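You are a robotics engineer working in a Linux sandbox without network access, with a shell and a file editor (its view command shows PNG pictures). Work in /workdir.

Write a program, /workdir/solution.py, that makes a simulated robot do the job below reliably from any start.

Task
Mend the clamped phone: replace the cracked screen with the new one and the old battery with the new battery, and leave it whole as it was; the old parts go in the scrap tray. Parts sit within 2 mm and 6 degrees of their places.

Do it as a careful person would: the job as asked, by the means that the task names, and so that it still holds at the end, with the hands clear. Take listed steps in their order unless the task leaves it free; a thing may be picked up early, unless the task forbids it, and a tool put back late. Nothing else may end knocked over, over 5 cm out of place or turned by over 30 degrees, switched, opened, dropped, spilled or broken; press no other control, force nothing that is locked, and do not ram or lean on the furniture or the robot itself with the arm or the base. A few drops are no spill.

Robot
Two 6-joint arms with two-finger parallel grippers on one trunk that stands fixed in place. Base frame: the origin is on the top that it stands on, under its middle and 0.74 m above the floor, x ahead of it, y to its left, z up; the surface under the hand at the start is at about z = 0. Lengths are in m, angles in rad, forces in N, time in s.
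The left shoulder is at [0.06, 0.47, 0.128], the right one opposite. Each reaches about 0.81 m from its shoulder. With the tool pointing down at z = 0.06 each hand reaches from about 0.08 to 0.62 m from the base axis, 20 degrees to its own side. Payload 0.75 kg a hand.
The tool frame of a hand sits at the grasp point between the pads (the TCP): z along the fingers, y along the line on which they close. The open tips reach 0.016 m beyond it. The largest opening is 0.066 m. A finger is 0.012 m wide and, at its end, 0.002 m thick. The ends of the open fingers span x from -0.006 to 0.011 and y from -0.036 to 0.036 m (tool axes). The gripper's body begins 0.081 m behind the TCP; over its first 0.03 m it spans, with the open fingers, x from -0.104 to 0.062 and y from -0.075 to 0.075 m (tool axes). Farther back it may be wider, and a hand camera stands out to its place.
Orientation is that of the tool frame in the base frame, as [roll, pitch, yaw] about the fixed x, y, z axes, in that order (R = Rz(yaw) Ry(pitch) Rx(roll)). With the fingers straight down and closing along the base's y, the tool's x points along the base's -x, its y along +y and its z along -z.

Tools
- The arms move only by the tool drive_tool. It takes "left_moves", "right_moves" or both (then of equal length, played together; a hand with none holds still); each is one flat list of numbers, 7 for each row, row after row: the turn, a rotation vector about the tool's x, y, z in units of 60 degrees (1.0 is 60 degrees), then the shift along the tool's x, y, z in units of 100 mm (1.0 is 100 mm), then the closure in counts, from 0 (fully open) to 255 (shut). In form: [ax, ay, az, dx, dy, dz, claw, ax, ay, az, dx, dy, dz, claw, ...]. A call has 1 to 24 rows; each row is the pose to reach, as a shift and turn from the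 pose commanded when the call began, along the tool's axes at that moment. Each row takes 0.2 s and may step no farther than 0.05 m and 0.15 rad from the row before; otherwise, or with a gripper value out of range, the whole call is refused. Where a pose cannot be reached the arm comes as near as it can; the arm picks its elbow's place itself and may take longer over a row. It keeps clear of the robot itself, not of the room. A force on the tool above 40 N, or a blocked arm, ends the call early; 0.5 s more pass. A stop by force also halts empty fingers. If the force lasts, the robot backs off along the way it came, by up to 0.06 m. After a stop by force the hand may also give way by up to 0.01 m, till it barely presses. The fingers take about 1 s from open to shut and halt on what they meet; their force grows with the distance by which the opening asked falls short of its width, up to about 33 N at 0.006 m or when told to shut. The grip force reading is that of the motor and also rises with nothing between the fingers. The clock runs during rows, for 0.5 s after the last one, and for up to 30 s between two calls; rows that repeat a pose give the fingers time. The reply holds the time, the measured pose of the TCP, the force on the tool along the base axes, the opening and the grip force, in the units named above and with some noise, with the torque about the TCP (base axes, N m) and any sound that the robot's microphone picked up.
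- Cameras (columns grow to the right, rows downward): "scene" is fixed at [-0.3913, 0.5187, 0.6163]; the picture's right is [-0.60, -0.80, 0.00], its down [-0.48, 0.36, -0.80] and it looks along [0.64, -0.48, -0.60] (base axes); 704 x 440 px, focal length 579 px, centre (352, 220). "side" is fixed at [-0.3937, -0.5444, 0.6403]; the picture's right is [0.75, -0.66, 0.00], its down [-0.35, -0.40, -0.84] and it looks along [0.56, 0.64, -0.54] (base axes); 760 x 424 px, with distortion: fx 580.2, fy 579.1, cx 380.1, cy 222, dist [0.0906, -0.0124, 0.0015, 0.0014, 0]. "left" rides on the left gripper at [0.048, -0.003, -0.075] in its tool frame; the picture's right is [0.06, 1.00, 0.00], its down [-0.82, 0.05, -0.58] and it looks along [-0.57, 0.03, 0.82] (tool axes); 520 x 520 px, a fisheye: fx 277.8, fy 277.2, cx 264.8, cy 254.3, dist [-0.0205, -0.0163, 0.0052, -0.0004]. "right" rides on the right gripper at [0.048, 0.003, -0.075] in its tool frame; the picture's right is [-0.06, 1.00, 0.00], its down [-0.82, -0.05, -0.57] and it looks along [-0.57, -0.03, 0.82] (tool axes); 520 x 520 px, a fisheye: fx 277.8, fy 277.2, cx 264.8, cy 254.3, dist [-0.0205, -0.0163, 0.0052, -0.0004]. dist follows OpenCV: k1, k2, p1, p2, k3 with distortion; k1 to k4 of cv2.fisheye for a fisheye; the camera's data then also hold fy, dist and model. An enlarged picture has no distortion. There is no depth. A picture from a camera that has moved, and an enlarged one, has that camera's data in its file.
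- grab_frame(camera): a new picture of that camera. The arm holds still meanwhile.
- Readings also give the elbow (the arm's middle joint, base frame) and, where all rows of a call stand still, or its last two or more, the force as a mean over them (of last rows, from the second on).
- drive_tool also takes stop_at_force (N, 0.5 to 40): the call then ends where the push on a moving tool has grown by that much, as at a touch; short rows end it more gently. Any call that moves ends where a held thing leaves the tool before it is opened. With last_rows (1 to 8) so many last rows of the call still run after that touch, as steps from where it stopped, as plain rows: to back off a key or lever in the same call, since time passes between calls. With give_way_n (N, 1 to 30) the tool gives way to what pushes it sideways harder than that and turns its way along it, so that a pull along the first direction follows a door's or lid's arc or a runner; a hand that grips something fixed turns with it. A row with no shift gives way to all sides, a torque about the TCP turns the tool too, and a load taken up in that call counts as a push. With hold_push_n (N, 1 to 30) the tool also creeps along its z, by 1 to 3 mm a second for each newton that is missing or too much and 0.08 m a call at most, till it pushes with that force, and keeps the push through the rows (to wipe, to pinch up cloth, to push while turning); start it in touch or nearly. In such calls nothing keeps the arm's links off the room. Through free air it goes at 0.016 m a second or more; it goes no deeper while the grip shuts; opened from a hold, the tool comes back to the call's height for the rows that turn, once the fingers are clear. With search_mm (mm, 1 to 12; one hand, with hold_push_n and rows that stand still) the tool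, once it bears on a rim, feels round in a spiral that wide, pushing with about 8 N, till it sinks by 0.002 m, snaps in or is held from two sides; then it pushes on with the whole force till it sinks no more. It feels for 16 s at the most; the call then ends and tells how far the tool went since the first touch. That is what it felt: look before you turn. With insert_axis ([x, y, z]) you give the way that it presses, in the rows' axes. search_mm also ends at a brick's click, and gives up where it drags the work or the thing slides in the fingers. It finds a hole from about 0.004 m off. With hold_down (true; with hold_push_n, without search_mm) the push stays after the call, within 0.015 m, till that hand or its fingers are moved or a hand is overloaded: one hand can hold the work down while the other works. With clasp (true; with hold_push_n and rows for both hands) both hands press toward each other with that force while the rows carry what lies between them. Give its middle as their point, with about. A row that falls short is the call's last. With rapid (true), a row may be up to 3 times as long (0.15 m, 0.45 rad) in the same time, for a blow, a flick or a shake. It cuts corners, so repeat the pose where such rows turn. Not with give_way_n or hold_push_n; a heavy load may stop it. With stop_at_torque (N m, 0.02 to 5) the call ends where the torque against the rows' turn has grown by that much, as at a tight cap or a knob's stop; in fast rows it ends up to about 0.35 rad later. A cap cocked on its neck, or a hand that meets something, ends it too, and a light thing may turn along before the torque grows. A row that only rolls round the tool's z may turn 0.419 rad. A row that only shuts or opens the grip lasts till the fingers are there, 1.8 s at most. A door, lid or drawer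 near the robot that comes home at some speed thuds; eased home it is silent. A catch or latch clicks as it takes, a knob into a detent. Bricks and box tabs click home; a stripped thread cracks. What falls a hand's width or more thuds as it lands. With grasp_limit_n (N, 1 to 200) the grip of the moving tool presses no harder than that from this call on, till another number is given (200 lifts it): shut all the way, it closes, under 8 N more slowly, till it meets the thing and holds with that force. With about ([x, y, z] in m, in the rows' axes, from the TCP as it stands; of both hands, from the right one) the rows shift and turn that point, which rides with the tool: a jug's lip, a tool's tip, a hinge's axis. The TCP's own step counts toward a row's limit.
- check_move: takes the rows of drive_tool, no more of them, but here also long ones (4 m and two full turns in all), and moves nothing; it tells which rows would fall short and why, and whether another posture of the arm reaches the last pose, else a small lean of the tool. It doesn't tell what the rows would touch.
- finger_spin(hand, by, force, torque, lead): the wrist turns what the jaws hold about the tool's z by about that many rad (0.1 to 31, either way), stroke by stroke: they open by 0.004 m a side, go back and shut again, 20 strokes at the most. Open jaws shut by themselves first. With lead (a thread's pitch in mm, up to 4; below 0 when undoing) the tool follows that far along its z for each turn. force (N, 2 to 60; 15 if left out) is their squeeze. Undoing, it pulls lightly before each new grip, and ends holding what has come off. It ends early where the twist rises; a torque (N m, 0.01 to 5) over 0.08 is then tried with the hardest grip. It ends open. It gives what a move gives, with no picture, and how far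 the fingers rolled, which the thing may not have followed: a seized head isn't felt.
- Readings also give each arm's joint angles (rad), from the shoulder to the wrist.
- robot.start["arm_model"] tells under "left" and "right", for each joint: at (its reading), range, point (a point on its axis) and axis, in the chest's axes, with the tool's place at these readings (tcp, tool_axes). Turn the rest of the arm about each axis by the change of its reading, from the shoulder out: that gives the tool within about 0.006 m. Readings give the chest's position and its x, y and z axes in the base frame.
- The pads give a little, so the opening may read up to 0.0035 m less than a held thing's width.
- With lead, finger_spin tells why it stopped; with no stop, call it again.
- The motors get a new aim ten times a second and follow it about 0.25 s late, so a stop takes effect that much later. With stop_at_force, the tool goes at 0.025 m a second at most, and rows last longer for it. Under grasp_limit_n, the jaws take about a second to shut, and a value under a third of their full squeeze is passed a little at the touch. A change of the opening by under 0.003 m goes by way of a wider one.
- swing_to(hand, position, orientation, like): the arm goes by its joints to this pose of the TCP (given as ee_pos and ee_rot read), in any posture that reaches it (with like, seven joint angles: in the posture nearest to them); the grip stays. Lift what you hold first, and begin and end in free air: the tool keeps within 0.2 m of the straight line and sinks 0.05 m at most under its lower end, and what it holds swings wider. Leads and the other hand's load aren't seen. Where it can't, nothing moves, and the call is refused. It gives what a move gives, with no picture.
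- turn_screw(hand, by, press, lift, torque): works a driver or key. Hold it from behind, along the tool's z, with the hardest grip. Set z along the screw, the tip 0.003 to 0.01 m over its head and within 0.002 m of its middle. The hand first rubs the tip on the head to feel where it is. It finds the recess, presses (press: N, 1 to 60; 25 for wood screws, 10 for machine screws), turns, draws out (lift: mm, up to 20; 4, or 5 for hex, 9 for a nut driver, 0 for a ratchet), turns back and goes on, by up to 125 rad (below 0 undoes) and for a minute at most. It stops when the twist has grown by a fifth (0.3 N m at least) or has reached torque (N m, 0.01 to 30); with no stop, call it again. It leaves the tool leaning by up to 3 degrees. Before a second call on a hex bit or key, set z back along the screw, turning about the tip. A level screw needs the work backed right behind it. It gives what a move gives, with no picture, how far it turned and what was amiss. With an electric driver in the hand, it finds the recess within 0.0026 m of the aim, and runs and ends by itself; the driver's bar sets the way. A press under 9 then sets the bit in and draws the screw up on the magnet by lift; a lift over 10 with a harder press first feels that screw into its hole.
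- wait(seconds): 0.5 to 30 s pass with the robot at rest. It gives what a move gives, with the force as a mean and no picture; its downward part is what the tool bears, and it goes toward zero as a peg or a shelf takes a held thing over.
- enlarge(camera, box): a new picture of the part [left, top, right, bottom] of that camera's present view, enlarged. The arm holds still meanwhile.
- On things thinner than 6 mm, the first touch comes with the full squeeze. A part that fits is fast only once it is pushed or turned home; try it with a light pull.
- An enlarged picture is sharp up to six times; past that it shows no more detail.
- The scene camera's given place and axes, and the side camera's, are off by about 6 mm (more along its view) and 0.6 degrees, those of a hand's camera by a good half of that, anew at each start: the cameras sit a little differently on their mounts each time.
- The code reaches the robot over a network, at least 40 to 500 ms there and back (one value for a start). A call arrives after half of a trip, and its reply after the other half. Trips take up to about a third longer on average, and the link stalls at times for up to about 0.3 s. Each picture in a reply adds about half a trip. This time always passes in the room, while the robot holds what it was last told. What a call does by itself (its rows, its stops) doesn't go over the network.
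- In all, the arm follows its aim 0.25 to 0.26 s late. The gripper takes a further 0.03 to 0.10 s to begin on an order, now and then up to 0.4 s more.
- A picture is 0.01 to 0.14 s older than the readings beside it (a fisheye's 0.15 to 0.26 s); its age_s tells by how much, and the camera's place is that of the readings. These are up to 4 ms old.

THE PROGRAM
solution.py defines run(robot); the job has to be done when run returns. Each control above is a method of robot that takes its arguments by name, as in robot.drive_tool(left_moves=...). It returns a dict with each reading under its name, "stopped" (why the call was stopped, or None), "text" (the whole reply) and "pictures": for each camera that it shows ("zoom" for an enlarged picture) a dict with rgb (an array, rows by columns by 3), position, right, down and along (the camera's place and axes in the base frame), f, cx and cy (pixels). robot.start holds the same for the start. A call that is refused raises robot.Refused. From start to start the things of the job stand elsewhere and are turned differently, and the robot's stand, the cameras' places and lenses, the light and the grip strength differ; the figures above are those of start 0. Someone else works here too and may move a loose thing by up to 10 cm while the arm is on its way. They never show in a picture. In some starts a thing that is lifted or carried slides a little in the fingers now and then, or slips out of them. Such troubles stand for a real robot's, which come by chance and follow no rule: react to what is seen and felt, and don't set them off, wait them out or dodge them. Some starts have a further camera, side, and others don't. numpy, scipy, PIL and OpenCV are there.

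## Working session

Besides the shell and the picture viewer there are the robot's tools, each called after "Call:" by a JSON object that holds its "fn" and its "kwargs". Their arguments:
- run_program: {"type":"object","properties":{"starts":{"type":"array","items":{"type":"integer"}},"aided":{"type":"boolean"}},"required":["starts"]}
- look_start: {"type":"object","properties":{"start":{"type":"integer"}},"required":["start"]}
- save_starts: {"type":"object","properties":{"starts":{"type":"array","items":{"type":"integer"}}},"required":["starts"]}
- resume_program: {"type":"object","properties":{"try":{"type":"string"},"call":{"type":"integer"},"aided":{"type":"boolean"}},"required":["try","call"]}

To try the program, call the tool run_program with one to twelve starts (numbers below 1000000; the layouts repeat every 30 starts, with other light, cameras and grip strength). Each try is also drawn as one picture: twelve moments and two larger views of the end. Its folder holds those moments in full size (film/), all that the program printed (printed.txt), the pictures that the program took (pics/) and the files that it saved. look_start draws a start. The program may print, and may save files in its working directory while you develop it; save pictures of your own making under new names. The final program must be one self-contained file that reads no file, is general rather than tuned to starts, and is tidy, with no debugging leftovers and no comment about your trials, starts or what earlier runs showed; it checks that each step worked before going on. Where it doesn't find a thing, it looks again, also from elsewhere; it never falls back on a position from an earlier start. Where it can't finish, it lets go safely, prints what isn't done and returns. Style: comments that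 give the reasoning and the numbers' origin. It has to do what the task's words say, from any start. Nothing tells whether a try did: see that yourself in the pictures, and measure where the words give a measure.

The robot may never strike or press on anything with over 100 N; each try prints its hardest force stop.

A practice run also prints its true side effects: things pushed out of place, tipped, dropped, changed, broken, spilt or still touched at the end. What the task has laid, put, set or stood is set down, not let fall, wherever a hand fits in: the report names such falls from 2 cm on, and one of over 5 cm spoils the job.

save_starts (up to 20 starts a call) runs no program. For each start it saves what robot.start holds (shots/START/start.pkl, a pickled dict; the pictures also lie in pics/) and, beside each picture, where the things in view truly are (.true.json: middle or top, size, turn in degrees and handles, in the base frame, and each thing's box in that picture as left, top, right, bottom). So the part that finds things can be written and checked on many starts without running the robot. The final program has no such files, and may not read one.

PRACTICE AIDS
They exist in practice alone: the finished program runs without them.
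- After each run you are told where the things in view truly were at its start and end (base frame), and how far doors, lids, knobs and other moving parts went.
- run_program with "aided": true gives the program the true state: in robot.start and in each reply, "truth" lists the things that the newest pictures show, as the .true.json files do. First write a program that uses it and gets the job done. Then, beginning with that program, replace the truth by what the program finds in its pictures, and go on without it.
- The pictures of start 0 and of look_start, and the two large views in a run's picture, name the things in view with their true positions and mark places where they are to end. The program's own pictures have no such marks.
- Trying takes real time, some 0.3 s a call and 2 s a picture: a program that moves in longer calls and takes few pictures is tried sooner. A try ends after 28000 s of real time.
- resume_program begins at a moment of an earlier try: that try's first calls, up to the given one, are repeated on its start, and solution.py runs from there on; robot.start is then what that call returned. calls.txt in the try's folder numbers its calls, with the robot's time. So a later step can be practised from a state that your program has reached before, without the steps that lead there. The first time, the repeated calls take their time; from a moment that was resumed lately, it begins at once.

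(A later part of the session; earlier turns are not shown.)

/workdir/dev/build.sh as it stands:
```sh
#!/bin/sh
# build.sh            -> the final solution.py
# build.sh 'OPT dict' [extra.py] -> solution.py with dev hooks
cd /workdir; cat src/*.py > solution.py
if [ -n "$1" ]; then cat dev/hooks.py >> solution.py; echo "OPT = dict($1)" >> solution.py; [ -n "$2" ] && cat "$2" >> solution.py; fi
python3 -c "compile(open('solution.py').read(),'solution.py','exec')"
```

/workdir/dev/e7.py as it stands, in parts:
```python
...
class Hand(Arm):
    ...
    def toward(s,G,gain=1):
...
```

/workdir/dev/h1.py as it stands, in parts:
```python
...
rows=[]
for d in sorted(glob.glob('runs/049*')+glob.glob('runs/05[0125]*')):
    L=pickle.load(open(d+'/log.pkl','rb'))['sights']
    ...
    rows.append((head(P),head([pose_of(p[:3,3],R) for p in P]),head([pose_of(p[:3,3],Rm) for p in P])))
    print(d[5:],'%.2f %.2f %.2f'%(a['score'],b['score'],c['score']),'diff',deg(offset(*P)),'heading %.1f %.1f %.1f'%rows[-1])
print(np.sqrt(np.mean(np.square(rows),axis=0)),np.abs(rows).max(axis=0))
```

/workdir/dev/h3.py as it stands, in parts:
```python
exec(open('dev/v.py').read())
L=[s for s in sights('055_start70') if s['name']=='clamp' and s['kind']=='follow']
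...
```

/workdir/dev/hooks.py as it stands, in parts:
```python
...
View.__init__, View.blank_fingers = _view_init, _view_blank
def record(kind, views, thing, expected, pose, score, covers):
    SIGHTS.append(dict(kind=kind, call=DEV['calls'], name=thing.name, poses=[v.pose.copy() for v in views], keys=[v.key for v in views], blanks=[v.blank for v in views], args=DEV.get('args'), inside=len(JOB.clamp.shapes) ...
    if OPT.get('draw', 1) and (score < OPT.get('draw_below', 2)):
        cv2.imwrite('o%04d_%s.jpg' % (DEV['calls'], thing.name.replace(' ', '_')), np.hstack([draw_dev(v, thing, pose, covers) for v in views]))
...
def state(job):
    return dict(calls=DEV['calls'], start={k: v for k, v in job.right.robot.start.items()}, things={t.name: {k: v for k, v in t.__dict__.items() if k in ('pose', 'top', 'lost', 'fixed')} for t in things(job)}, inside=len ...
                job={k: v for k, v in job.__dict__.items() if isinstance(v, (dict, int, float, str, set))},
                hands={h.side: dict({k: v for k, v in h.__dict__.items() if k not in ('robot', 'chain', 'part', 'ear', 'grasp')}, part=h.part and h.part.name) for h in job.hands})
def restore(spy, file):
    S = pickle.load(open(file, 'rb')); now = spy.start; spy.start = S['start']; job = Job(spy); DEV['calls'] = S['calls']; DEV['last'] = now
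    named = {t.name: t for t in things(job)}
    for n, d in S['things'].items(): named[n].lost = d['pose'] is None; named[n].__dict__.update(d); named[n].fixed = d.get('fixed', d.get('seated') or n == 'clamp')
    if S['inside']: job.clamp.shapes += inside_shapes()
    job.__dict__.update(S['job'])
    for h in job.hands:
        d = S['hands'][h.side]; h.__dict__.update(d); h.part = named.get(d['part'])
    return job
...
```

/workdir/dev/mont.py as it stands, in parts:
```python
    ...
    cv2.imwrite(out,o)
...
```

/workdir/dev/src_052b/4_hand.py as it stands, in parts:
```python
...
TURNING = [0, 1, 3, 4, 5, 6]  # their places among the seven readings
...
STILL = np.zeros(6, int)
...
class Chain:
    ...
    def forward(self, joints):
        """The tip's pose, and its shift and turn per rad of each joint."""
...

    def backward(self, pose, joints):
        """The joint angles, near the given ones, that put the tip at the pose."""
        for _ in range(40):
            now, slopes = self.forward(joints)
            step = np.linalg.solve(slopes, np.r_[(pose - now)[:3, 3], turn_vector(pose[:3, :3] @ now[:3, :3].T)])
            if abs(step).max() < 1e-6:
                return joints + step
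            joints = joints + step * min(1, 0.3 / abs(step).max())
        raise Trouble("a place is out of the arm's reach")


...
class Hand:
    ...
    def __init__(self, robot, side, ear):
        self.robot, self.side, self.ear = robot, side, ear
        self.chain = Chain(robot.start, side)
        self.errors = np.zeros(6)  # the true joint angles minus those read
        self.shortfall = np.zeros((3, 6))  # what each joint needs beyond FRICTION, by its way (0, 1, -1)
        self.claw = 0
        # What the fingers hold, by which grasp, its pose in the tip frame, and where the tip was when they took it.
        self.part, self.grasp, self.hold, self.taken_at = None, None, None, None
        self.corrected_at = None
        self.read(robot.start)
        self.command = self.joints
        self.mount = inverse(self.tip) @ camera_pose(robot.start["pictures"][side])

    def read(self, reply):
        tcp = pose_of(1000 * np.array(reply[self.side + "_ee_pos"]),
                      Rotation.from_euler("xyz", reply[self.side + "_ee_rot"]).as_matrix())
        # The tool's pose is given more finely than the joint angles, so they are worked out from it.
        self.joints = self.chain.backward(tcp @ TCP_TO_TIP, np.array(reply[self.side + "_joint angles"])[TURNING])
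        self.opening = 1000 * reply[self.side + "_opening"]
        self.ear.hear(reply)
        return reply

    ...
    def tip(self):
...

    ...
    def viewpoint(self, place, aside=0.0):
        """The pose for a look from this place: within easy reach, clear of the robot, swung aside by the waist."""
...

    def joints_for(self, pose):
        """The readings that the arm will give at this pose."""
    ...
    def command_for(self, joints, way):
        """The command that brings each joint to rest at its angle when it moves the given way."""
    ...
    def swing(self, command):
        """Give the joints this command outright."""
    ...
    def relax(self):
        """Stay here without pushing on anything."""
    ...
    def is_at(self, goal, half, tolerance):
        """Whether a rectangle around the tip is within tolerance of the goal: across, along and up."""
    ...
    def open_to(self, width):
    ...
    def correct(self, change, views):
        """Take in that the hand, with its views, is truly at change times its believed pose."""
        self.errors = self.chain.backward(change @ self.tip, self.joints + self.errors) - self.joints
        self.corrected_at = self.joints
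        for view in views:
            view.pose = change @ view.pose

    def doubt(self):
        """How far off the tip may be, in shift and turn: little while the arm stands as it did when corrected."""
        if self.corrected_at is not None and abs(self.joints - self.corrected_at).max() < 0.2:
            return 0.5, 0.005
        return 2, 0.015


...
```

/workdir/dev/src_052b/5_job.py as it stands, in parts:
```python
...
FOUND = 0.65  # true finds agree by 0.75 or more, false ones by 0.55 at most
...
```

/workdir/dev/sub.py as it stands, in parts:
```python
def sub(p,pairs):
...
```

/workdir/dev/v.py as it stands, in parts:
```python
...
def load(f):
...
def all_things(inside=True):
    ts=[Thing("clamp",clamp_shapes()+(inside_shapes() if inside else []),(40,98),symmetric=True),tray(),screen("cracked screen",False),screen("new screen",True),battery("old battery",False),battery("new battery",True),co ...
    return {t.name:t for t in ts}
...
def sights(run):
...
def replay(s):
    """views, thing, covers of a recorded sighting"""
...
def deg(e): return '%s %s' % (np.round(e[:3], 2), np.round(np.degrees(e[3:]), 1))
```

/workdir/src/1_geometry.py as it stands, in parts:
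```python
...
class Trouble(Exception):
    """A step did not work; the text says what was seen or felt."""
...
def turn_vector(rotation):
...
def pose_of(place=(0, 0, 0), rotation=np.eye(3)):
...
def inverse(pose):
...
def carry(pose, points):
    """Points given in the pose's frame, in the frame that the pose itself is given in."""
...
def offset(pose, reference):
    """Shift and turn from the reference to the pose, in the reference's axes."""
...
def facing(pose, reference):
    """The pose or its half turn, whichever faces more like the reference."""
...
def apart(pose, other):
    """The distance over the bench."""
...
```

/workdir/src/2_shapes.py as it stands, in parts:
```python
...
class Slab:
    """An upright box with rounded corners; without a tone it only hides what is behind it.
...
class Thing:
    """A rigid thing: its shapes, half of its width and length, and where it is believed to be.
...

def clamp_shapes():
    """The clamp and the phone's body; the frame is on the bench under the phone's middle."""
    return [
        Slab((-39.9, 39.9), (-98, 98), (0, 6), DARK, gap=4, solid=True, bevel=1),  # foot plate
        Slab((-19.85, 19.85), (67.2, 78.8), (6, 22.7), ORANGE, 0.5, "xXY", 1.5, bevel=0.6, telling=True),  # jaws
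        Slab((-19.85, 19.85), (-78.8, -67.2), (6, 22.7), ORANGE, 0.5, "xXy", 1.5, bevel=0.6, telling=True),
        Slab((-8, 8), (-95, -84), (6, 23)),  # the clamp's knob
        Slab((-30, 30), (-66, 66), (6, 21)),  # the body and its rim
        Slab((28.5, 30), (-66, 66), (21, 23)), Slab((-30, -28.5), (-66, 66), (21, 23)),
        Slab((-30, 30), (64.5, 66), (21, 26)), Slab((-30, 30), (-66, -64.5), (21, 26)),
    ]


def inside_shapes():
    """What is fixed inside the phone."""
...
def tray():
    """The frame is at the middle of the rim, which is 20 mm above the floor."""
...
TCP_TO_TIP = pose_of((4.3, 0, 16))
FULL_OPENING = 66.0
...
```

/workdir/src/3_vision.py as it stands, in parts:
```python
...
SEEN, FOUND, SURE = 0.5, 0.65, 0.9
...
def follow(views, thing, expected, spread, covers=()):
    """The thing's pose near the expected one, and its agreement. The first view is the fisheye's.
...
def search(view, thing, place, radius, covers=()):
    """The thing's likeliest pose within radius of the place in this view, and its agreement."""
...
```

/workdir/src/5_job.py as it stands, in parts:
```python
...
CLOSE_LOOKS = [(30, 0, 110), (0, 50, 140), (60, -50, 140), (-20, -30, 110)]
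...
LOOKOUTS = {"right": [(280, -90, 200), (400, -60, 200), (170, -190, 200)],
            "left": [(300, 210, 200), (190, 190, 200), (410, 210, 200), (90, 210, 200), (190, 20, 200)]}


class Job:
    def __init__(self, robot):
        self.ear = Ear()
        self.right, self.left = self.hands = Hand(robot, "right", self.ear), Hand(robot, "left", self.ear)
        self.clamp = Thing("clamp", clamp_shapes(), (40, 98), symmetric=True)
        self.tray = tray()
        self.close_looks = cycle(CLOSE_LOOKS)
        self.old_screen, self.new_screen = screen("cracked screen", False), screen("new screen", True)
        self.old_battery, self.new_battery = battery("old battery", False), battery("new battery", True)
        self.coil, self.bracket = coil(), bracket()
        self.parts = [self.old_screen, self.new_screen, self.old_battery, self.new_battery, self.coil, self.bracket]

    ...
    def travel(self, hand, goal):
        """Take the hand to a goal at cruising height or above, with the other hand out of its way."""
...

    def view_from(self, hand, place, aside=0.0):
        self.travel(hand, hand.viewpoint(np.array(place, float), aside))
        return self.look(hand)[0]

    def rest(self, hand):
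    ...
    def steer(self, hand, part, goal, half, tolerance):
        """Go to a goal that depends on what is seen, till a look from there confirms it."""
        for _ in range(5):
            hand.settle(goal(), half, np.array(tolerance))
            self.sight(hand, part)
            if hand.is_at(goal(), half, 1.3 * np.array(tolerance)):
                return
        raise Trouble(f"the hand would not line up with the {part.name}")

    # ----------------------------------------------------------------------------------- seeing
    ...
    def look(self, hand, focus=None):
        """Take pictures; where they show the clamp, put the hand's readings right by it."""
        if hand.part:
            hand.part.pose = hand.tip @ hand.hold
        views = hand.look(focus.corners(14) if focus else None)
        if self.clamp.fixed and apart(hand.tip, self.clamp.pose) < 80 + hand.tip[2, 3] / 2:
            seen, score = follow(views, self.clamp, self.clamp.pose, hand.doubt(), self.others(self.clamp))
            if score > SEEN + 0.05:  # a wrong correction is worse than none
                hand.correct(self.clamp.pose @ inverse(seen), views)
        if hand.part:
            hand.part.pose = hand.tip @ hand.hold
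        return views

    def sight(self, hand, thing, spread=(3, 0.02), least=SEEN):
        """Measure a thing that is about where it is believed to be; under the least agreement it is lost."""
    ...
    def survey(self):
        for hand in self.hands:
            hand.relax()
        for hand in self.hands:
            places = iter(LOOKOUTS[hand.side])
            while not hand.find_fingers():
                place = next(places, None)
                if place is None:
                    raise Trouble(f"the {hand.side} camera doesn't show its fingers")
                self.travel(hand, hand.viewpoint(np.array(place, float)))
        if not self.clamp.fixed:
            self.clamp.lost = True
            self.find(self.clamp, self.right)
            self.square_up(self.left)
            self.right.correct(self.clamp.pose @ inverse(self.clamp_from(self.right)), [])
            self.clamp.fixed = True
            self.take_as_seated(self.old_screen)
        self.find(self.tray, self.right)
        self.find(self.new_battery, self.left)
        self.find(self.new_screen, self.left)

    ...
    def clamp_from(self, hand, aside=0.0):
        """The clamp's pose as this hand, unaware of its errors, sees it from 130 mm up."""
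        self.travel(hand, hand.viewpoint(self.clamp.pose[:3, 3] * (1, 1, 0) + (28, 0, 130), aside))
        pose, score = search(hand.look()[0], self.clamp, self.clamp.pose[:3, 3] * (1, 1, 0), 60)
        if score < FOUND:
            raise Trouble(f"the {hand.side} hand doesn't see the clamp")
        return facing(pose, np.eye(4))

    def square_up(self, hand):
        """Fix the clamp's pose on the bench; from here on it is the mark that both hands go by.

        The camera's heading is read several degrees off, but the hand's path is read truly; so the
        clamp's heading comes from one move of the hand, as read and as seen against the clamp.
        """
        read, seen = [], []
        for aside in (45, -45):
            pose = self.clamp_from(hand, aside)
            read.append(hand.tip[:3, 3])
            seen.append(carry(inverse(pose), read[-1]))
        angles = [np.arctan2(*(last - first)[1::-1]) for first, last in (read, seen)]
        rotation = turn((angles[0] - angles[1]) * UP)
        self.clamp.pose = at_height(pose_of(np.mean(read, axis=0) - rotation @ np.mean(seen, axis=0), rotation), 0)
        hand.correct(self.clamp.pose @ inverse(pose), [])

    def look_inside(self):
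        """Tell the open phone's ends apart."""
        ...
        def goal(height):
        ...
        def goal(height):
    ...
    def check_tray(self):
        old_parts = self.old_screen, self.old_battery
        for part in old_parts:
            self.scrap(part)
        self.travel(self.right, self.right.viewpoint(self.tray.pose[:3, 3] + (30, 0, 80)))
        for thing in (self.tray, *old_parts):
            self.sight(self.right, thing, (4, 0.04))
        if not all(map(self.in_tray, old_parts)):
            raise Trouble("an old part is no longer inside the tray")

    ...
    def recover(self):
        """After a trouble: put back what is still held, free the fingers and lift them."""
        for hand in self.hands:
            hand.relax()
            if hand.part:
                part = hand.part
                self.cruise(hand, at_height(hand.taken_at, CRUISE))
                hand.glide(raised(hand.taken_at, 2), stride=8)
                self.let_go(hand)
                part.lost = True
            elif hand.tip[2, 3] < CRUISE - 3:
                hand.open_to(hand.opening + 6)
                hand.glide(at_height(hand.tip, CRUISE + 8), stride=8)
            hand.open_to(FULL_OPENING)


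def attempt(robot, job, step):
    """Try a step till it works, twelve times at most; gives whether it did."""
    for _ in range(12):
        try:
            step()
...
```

View /tmp/a.png

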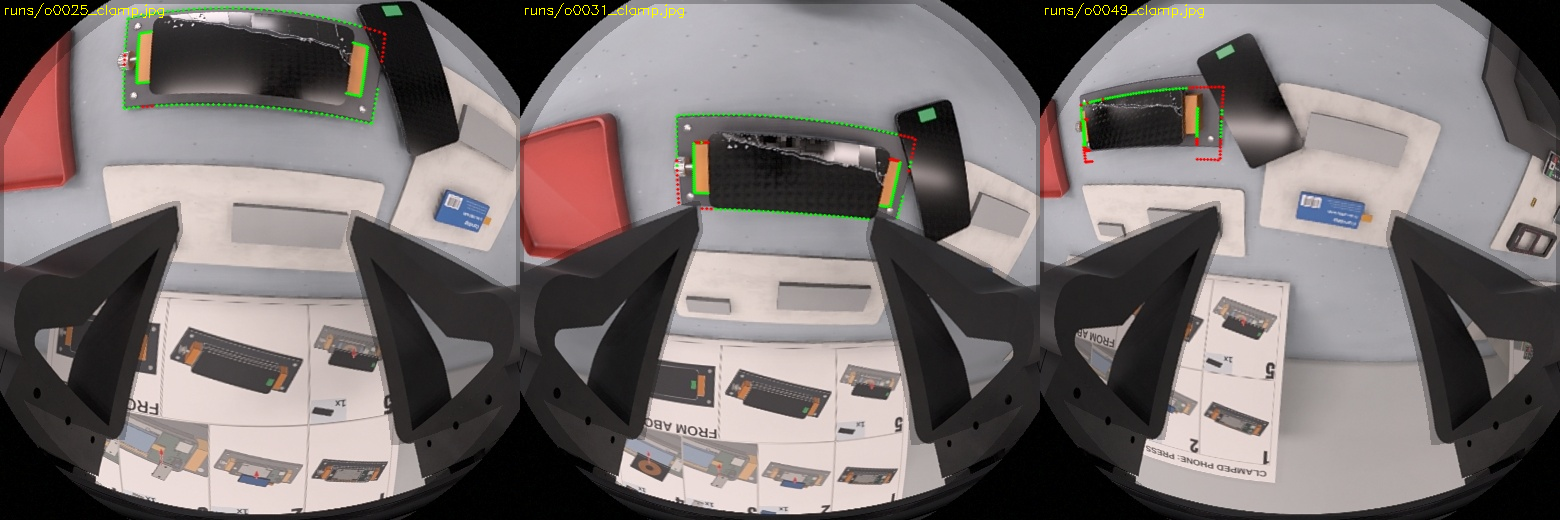

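```bash
cd /workdir; cat > dev/h4.py <<'E'
exec(open('dev/v.py').read())
rows=[]
closed=Thing("clamp", clamp_shapes()+[Slab((-29.8,29.8),(-66,66),(21,29.2))], (40, 98), symmetric=True)
for d in sorted(glob.glob('runs/049*')+glob.glob('runs/05[0125]*')):
    L=sights(d[5:])
    S=[s for s in L if s['name']=='clamp' and s['kind']=='search' and s['args'][1]==60][:2]
    V=[replay(s)[0][0] for s in S]; read=[s['poses'][0][:3,3] for s in S]
    F=[search(v,closed,*s['args']) for v,s in zip(V,S)]
    P=[facing(f[0],np.eye(4)) for f in F]
    def head(P):
        seen=[carry(inverse(p),r) for p,r in zip(P,read)]
        an=[np.arctan2(*(l-f)[1::-1]) for f,l in (read,seen)]
        return np.degrees((an[0]-an[1]+np.pi)%(2*np.pi)-np.pi)
    R=P[0][:3,:3]
    row=[head(P),head([pose_of(p[:3,3],R) for p in P])]
    for sp in (0.002,0.004):
        e=pose_of(P[1][:3,3],R); row.append(head([P[0],follow(V[1:],closed,e,(3,sp))[0]]))
    rows.append(row)
    print(d[5:],'%.2f %.2f'%(F[0][1],F[1][1]),'diff',deg(offset(*P)),'heading',np.round(row,1))
print(np.sqrt(np.mean(np.square(rows),axis=0)),np.abs(rows).max(axis=0))
E
python3 dev/h4.py
```

```text
049_start34 1.00 0.96 diff [ 2.   -8.72  7.05] [-0.9 -0.5 -0.1] heading [ 0.8 -1.7 -1.6 -1.3]
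049_start35 0.99 0.97 diff [-1.33  2.07 -7.83] [ 1.   0.4 -0. ] heading [-1.   1.7  1.7  1.5]
049_start37 0.96 1.00 diff [ 1.03  0.81 -1.79] [ 0.3 -0.2 -0. ] heading [-0.2  0.3  0.3  0.2]
049_start38 0.89 0.86 diff [ 1.1  -3.46  3.6 ] [-0.1  0.3  0.1] heading [-1.2 -1.  -1.1 -1.1]
049_start40 0.91 0.89 diff [0.3  1.83 2.72] [-0.2 -0.   0.1] heading [-0.1 -0.5 -0.5 -0.4]
049_start41 0.91 0.96 diff [-1.1   2.32  5.79] [-0.3 -1.  -0. ] heading [-0.2 -1.8 -1.8 -1.6]
049_start43 0.98 0.98 diff [-1.24  3.32 -3.  ] [ 0.6  0.5 -0.1] heading [-1.1  0.8  0.9  0.6]
049_start44 0.88 0.81 diff [-4.38  6.04 -2.7 ] [ 0.3 -0.   0.1] heading [-0.2  0.5  0.5  0.4]
049_start46 0.99 1.00 diff [ 4.01 -1.55  3.28] [-0.1 -0.4 -0.1] heading [-0.2 -1.  -1.  -0.9]
049_start55 0.74 1.00 diff [ 3.26 -1.76  2.8 ] [-0.2 -0.4 -0.3] heading [-1.1 -2.3 -2.2 -2. ]
049_start57 0.89 0.84 diff [-1.04 -0.08  2.19] [-0.4 -0.1 -0. ] heading [ 0.4 -0.6 -0.6 -0.5]
049_start59 1.00 0.96 diff [-0.93  3.39 -6.31] [ 1.   0.1 -0.1] heading [-0.8  1.5  1.5  1.3]
050_start31 0.95 1.00 diff [ 1.96  1.18 -2.57] [ 0.6 -0.1 -0. ] heading [-0.8  0.3  0.4  0.1]
050_start32 0.99 0.98 diff [-0.14  2.02  1.65] [-0.2  0.  -0.1] heading [ 0.1 -0.3 -0.3 -0.2]
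050_start33 0.98 0.97 diff [ 0.8  -3.75  6.85] [-0.8 -0.3 -0.1] heading [ 0.3 -1.7 -1.7 -1.3]
050_start36 0.97 0.97 diff [ 1.64 -2.24 -0.13] [ 0.1 -0.2 -0.1] heading [0.1 0.1 0.1 0.1]
050_start39 0.96 0.99 diff [1.58 0.15 0.14] [-0.1 -0.2 -0. ] heading [ 0.1 -0.4 -0.4 -0.3]
050_start42 0.97 0.99 diff [ 3.44 -5.28  5.47] [-0.4 -1.2 -0.1] heading [ 0.4 -1.4 -1.4 -1.2]
050_start45 0.98 0.98 diff [-2.16  3.65 -2.85] [ 0.2 -0.2 -0.1] heading [0.5 0.6 0.7 0.6]
050_start47 1.00 0.98 diff [-0.58 -3.08 -1.14] [-0.   0.3  0. ] heading [0.  0.2 0.2 0.2]
050_start48 0.97 0.96 diff [ 0.24  1.94 -1.6 ] [ 0.5  0.3 -0.1] heading [-1.1  0.2  0.2  0. ]
051_start49 0.98 0.98 diff [-0.14  3.61 -4.62] [ 0.7  0.2 -0. ] heading [-0.5  1.3  1.3  1.1]
051_start50 1.00 0.96 diff [ 1.35 -5.73  2.25] [-0.4  0.4 -0. ] heading [-0.2 -0.6 -0.7 -0.6]
051_start51 0.98 0.99 diff [-0.54  2.43 -6.75] [ 0.7  0.2 -0.1] heading [-0.4  1.4  1.5  1.3]
051_start52 0.92 0.97 diff [-1.58  0.5   3.65] [ 0.1  0.  -0.1] heading [-0.8 -0.7 -0.6 -0.6]
051_start53 0.97 0.99 diff [-0.24 -2.63  1.15] [-0.   0.2 -0. ] heading [-0.3 -0.1 -0.1 -0.1]
051_start54 0.92 0.93 diff [ 3.88 -3.82  4.42] [-0.2 -1.  -0.1] heading [ 0.1 -1.4 -1.4 -1.2]
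051_start56 1.00 0.96 diff [-1.98  1.67 -1.24] [-0.  -0.1 -0. ] heading [0.6 0.4 0.4 0.5]
051_start58 0.97 0.98 diff [0.69 2.58 1.77] [ 0.3  0.  -0.1] heading [-1.  -0.4 -0.4 -0.5]
051_start60 0.95 1.00 diff [-1.96  1.81  0.8 ] [-0.1 -0.  -0.1] heading [ 0.3 -0.1 -0.1 -0. ]
052_start61 0.95 1.00 diff [ 2.05  0.93 -2.43] [ 0.3  0.1 -0.1] heading [-0.5  0.2  0.2  0.1]
052_start62 1.00 0.97 diff [-0.01  1.92  1.65] [-0.3 -0.1 -0.1] heading [ 0.6 -0.2 -0.2 -0.1]
052_start63 0.89 0.96 diff [ 0.54 -4.03  7.61] [-0.7 -0.7 -0.1] heading [ 0.5 -1.8 -1.7 -1.5]
052_start64 0.99 0.99 diff [ 2.49 -9.49  6.91] [-0.9 -0.1  0.1] heading [-0.  -1.7 -1.8 -1.5]
052_start65 1.00 0.98 diff [-1.79  2.4  -8.11] [ 1.   0.4 -0. ] heading [-0.8  1.8  1.7  1.6]
052_start66 0.96 0.98 diff [ 1.73 -2.02 -0.36] [ 0.1 -0.1 -0. ] heading [-0.1  0.1  0.1  0.1]
052_start67 0.98 1.00 diff [ 1.22  0.39 -1.43] [ 0.2 -0.1  0. ] heading [-0.1  0.2  0.2  0.1]
052_start68 0.91 0.90 diff [ 0.5  -3.44  3.35] [-0.3 -0.2 -0. ] heading [-0.2 -1.1 -1.1 -1. ]
055_start70 0.91 0.90 diff [0.15 1.82 2.23] [-0.1 -0.3 -0. ] heading [-0.1 -0.5 -0.5 -0.4]
[0.58 1.05 1.05 0.92] [1.21 2.26 2.2  2.03]
```

```bash
cd /workdir; python3 - <<'E'
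exec(open('/workdir/dev/sub.py').read())
sub('src/2_shapes.py',[
('''def clamp_shapes():
    """The clamp and the phone's body; the frame is on the bench under the phone's middle."""
    return [
''','''def clamp():
    """The clamp with the closed phone in it; the frame is on the bench under the phone's middle."""
    solids = [
'''),
('''        Slab((-30, 30), (64.5, 66), (21, 26)), Slab((-30, 30), (-66, -64.5), (21, 26)),
    ]
''','''        Slab((-30, 30), (64.5, 66), (21, 26)), Slab((-30, 30), (-66, -64.5), (21, 26)),
    ]
    lid = Slab((-29.8, 29.8), (-66, 66), (21, 29.2))  # the screen, which can hide the foot plate's far edge
    return Thing("clamp", solids + [lid], (40, 98), symmetric=True, solids=solids)
'''),
])
sub('src/4_hand.py',[
('''    def backward(self, pose, joints):
        """The joint angles, near the given ones, that put the tip at the pose."""
        for _ in range(40):
            now, slopes = self.forward(joints)
            step = np.linalg.solve(slopes, np.r_[(pose - now)[:3, 3], turn_vector(pose[:3, :3] @ now[:3, :3].T)])
            if abs(step).max() < 1e-6:
''','''    def toward(self, pose, joints, cutoff):
        """The joints' step to the pose, without moves that are under cutoff times as effective as the best."""
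        now, slopes = self.forward(joints)
        miss = np.r_[(pose - now)[:3, 3], turn_vector(pose[:3, :3] @ now[:3, :3].T)]
        lever = np.repeat([1, 300], 3)  # a turn counts by how far it moves the forearm's other end
        return np.linalg.lstsq(slopes * lever[:, None], miss * lever, rcond=cutoff)[0]

    def backward(self, pose, joints):
        """The joint angles, near the given ones, that put the tip at the pose."""
        joints = np.r_[joints[:2], max(joints[2], 0.4), joints[3:]]  # straight at 0.2, the elbow could bend either way
        for _ in range(40):
            step = self.toward(pose, joints, 0)
            if abs(step).max() < 1e-6:
'''),
('''        self.corrected_at = None
''','''        self.corrected_at, self.astray = None, False
'''),
('''        # The tool's pose is given more finely than the joint angles, so they are worked out from it.
        self.joints = self.chain.backward(tcp @ TCP_TO_TIP, np.array(reply[self.side + "_joint angles"])[TURNING])
''','''        # The tool's pose is given more finely than the joint angles, so it refines them as far as it depends on them.
        joints = np.array(reply[self.side + "_joint angles"])[TURNING]
        self.joints = joints + self.chain.toward(tcp @ TCP_TO_TIP, joints, 0.03)
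'''),
('''        self.corrected_at = self.joints
''','''        self.corrected_at, self.astray = self.joints, False
'''),
('''    def doubt(self):
        """How far off the tip may be, in shift and turn: little while the arm stands as it did when corrected."""
        if self.corrected_at is not None and abs(self.joints - self.corrected_at).max() < 0.2:
            return 0.5, 0.005
        return 2, 0.015
''','''    def has_bearings(self):
        """Whether the arm stands about as it did when last corrected, so that its errors are still the same."""
        return self.corrected_at is not None and abs(self.joints - self.corrected_at).max() < 0.2
'''),
])
sub('src/5_job.py',[
('''            "left": [(300, 210, 200), (190, 190, 200), (410, 210, 200), (90, 210, 200), (190, 20, 200)]}
''','''            "left": [(300, 210, 200), (190, 190, 200), (410, 210, 200), (90, 210, 200), (190, 20, 200)]}
# After each trouble all looks are taken from a little elsewhere; never lower or farther out, where the leaflet is.
SHIFTS = [(0, 0, 0), (0, 25, 15), (-15, -25, 5), (-25, 0, 30), (0, -20, 25)]
'''),
('''        self.clamp = Thing("clamp", clamp_shapes(), (40, 98), symmetric=True)
        self.tray = tray()
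        self.close_looks = cycle(CLOSE_LOOKS)
''','''        self.clamp, self.tray = clamp(), tray()
        self.close_looks, self.troubles = cycle(CLOSE_LOOKS), 0
'''),
('''    def view_from(self, hand, place, aside=0.0):
        self.travel(hand, hand.viewpoint(np.array(place, float), aside))
        return self.look(hand)[0]
''','''    def go_to_look(self, hand, place, aside=0.0):
        self.travel(hand, hand.viewpoint(np.add(place, SHIFTS[self.troubles % len(SHIFTS)]), aside))

    def view_from(self, hand, place, aside=0.0):
        self.go_to_look(hand, place, aside)
        return self.look(hand)[0]
'''),
('''            self.sight(hand, part)
            if hand.is_at(goal(), half, 1.3 * np.array(tolerance)):
''','''            self.sight(hand, part)
            if (part.fixed or part is hand.part) and not hand.has_bearings():  # such a goal hangs on the clamp
                raise Trouble(f"the {hand.side} hand has lost its bearings on the clamp")
            if hand.is_at(goal(), half, 1.3 * np.array(tolerance)):
'''),
('''            seen, score = follow(views, self.clamp, self.clamp.pose, hand.doubt(), self.others(self.clamp))
            if score > SEEN + 0.05:  # a wrong correction is worse than none
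                hand.correct(self.clamp.pose @ inverse(seen), views)
        if hand.part:
            hand.part.pose = hand.tip @ hand.hold
        return views
''','''            self.check_bearings(hand, views)
        if hand.part:
            hand.part.pose = hand.tip @ hand.hold
        return views

    def check_bearings(self, hand, views):
        expected, others = self.clamp.pose, self.others(self.clamp)
        seen, score = follow(views, self.clamp, expected, (0.5, 0.005) if hand.has_bearings() else (2, 0.015), others)
        if score < 0.8 and not hand.part:  # it may be off by as much as uncorrected readings are
            other, better = follow(views, self.clamp, expected, (6, 0.05), others)
            if better > max(FOUND, score + 0.1):
                seen, score = other, better
        hand.astray = score < SEEN + 0.05  # a wrong correction is worse than none
        if not hand.astray:
            hand.correct(expected @ inverse(seen), views)

    def take_bearings(self, hand):
        """Put the hand's readings right from a view of all of the clamp, however far off they are."""
        hand.correct(self.clamp.pose @ inverse(self.clamp_from(hand)), [])
'''),
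('''        for hand in self.hands:
            hand.relax()
        for hand in self.hands:
            places = iter(LOOKOUTS[hand.side])
''','''        for hand in self.hands:  # an arm may begin stretched straight
            hand.swing(hand.command_for(hand.joints_for(hand.viewpoint(hand.tip[:3, 3])), STILL))
        for hand in self.hands:
            places = iter(LOOKOUTS[hand.side])
'''),
('''                self.travel(hand, hand.viewpoint(np.array(place, float)))
''','''                self.go_to_look(hand, place)
'''),
('''            self.right.correct(self.clamp.pose @ inverse(self.clamp_from(self.right)), [])
            self.clamp.fixed = True
''','''            self.take_bearings(self.right)
            self.clamp.fixed, self.clamp.shapes = True, self.clamp.solids  # from now on the screen is a part of its own
'''),
('''        self.travel(hand, hand.viewpoint(self.clamp.pose[:3, 3] * (1, 1, 0) + (28, 0, 130), aside))
        pose, score = search(hand.look()[0], self.clamp, self.clamp.pose[:3, 3] * (1, 1, 0), 60)
        if score < FOUND:
            raise Trouble(f"the {hand.side} hand doesn't see the clamp")
        return facing(pose, np.eye(4))
''','''        place = self.clamp.pose[:3, 3] * (1, 1, 0)
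        self.go_to_look(hand, place + (28, 0, 130), aside)
        pose, score = search(hand.look()[0], self.clamp, place, 60, self.others(self.clamp))
        if score < FOUND:
            raise Trouble(f"the {hand.side} hand doesn't see the clamp")
        return facing(pose, self.clamp.pose)
'''),
('''        read, seen = [], []
        for aside in (45, -45):
            pose = self.clamp_from(hand, aside)
            read.append(hand.tip[:3, 3])
            seen.append(carry(inverse(pose), read[-1]))
''','''        poses, read = [], []
        for aside in (45, -45):
            poses.append(self.clamp_from(hand, aside))
            read.append(hand.tip[:3, 3])
        if np.linalg.norm(offset(*poses)[3:]) > 0.04:  # the joints' play turns the camera by half of that at most
            raise Trouble("two looks at the clamp disagree")
        seen = [carry(inverse(pose), place) for pose, place in zip(poses, read)]
'''),
('''        hand.correct(self.clamp.pose @ inverse(pose), [])

    def look_inside''','''        hand.correct(self.clamp.pose @ inverse(poses[-1]), [])

    def look_inside'''),
('''        self.travel(self.right, self.right.viewpoint(self.tray.pose[:3, 3] + (30, 0, 80)))
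''','''        self.go_to_look(self.right, self.tray.pose[:3, 3] + (30, 0, 80))
'''),
('''        """After a trouble: put back what is still held, free the fingers and lift them."""
        for hand in self.hands:
''','''        """After a trouble: put back what is still held, free the fingers, lift them and get the bearings back."""
        self.troubles += 1
        for hand in self.hands:
'''),
('''            hand.open_to(FULL_OPENING)


def attempt''','''            hand.open_to(FULL_OPENING)
        for hand in self.hands:
            if hand.astray:
                self.take_bearings(hand)


def attempt'''),
])
sub('dev/hooks.py',[("inside=len(JOB.clamp.shapes) > len(clamp_shapes())","inside=len(JOB.clamp.solids) > len(clamp().solids)"),
("inside=len(job.clamp.shapes) > len(clamp_shapes())","inside=len(job.clamp.solids) > len(clamp().solids)"),
("    if S['inside']: job.clamp.shapes += inside_shapes()\n","    if job.clamp.fixed: job.clamp.shapes = job.clamp.solids\n    if S['inside']: job.clamp.shapes += inside_shapes()\n")])
sub('dev/v.py',[('Thing("clamp",clamp_shapes()+','Thing("clamp",clamp().solids+')])
E
awk 'length>120 {print FILENAME": "FNR": "length}' src/*.py; grep -n "doubt\|clamp_shapes" src/* dev/hooks.py dev/drop.py; dev/build.sh
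cat > dev/h5.py <<'E'
exec(open('dev/v.py').read())
for d in sorted(glob.glob('runs/049*')+glob.glob('runs/05[012]*')):
    for s in sights(d[5:]):
        if s['name']=='clamp' and s['kind']=='follow' and 0<s['score']<0.8:
            views,t,cov=replay(s)
            p,sc=follow(views,t,s['expected'],(6,0.05),cov)
            if sc>max(0.65,s['score']+0.1): print(d[5:],s['call'],'%.2f -> %.2f'%(s['score'],sc),deg(offset(s['pose'],s['expected'])),'->',deg(offset(p,s['expected'])))
E
python3 dev/h5.py
```

```text
049_start35 291 0.59 -> 0.95 [0.17 0.01 0.31] [ 0. -0. -0.] -> [0.23 2.61 0.48] [-0.1  0.5 -0.3]
049_start35 312 0.60 -> 0.93 [ 0.05 -0.05  0.17] [ 0.  -0.  -0.1] -> [ 0.38  2.52 -0.14] [-0.4 -0.1 -0.4]
051_start50 50 0.69 -> 1.00 [1.49 0.79 0.1 ] [0.1 0.  0. ] -> [ 1.32  2.42 -0.66] [-0.3  0.3  0.1]
051_start50 54 0.71 -> 1.00 [-0.    0.03 -0.06] [-0. -0. -0.] -> [-0.18  1.63 -0.72] [-0.5  0.   0.1]
051_start50 60 0.71 -> 1.00 [ 0.26  0.   -0.08] [-0.1 -0.   0. ] -> [ 0.09  1.67 -0.68] [-0.5 -0.   0.1]
052_start61 1457 0.60 -> 0.99 [ 0.63  0.59 -0.32] [-0.  -0.  -0.1] -> [ 0.73 -2.94 -0.67] [-0.   0.  -0.1]
052_start65 465 0.44 -> 0.88 [-0.05  0.   -0.08] [ 0. -0. -0.] -> [-0.12  3.12  0.08] [ 0.1 -0.  -0. ]
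```

```bash
cd /workdir; python3 - <<'E'
exec(open('/workdir/dev/sub.py').read())
sub('src/5_job.py',[('''        if score < 0.8 and not hand.part:  # it may be off by as much as uncorrected readings are
''','''        # The fit may have caught on a neighbouring edge. A wider one tells, unless a held screen hides too much.
        if score < SURE and hand.part not in (self.old_screen, self.new_screen):
''')])
E
sed -i "s/0<s\['score'\]<0.8/0.8<=s['score']<0.9/" dev/h5.py; python3 dev/h5.py
cat > dev/h6.py <<'E'
exec(open('dev/v.py').read())
class R: pass
worst=0
for f in sorted(glob.glob('shots/*/start.pkl')):
    r=R(); r.start=pickle.load(open(f,'rb')); job=Job(r)
    for h in job.hands:
        tcp=pose_of(1000*np.array(r.start[h.side+'_ee_pos']),Rotation.from_euler('xyz',r.start[h.side+'_ee_rot']).as_matrix())@TCP_TO_TIP
        e=offset(h.tip,tcp); g=h.viewpoint(h.tip[:3,3]); j=h.joints_for(g)
        if np.linalg.norm(e[:3])>0.02 or apart(g,h.tip)>1: print(f,h.side,deg(e),(g-h.tip)[:3,3],h.joints,j)
E
python3 dev/h6.py
```

```text
051_start50 45 0.86 -> 1.00 [-0.21 -4.23 -3.51] [ 0.3  0.4 -0.1] -> [-0.37 -4.42 -4.18] [-0.1  0.4 -0. ]
shots/1/start.pkl right [ 0. -0.  0.] [-0.  0.  0.] [-2.28 -3.41  0.  ] [ 0.97  0.65  0.64 -0.    1.88  0.96] [0.97 0.59 0.75 0.   1.8  0.97]
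shots/11/start.pkl right [-0.07  0.15 -0.09] [ 0.  0. -0.] [ -9.06 -19.55   0.  ] [1.13 0.84 0.28 0.   2.04 1.12] [1.13 0.59 0.76 0.   1.8  1.13]
shots/13/start.pkl right [-0. -0. -0.] [-0. -0. -0.] [-2.54 -5.26  0.  ] [ 1.11  0.66  0.62 -0.    1.88  1.11] [1.11 0.59 0.76 0.   1.8  1.11]
shots/19/start.pkl right [ 0. -0.  0.] [ 0. -0. -0.] [-2.26 -3.38  0.  ] [0.97 0.65 0.64 0.   1.88 0.96] [0.97 0.59 0.75 0.   1.8  0.97]
shots/79/start.pkl right [ 0. -0.  0.] [-0. -0. -0.] [-11.81 -18.32   0.  ] [0.99 0.89 0.2  0.   2.08 0.98] [0.99 0.59 0.76 0.   1.8  0.99]
```

```bash
cd /workdir; dev/build.sh 'draw=1,draw_below=0.7'
```

```text
(no output)
```

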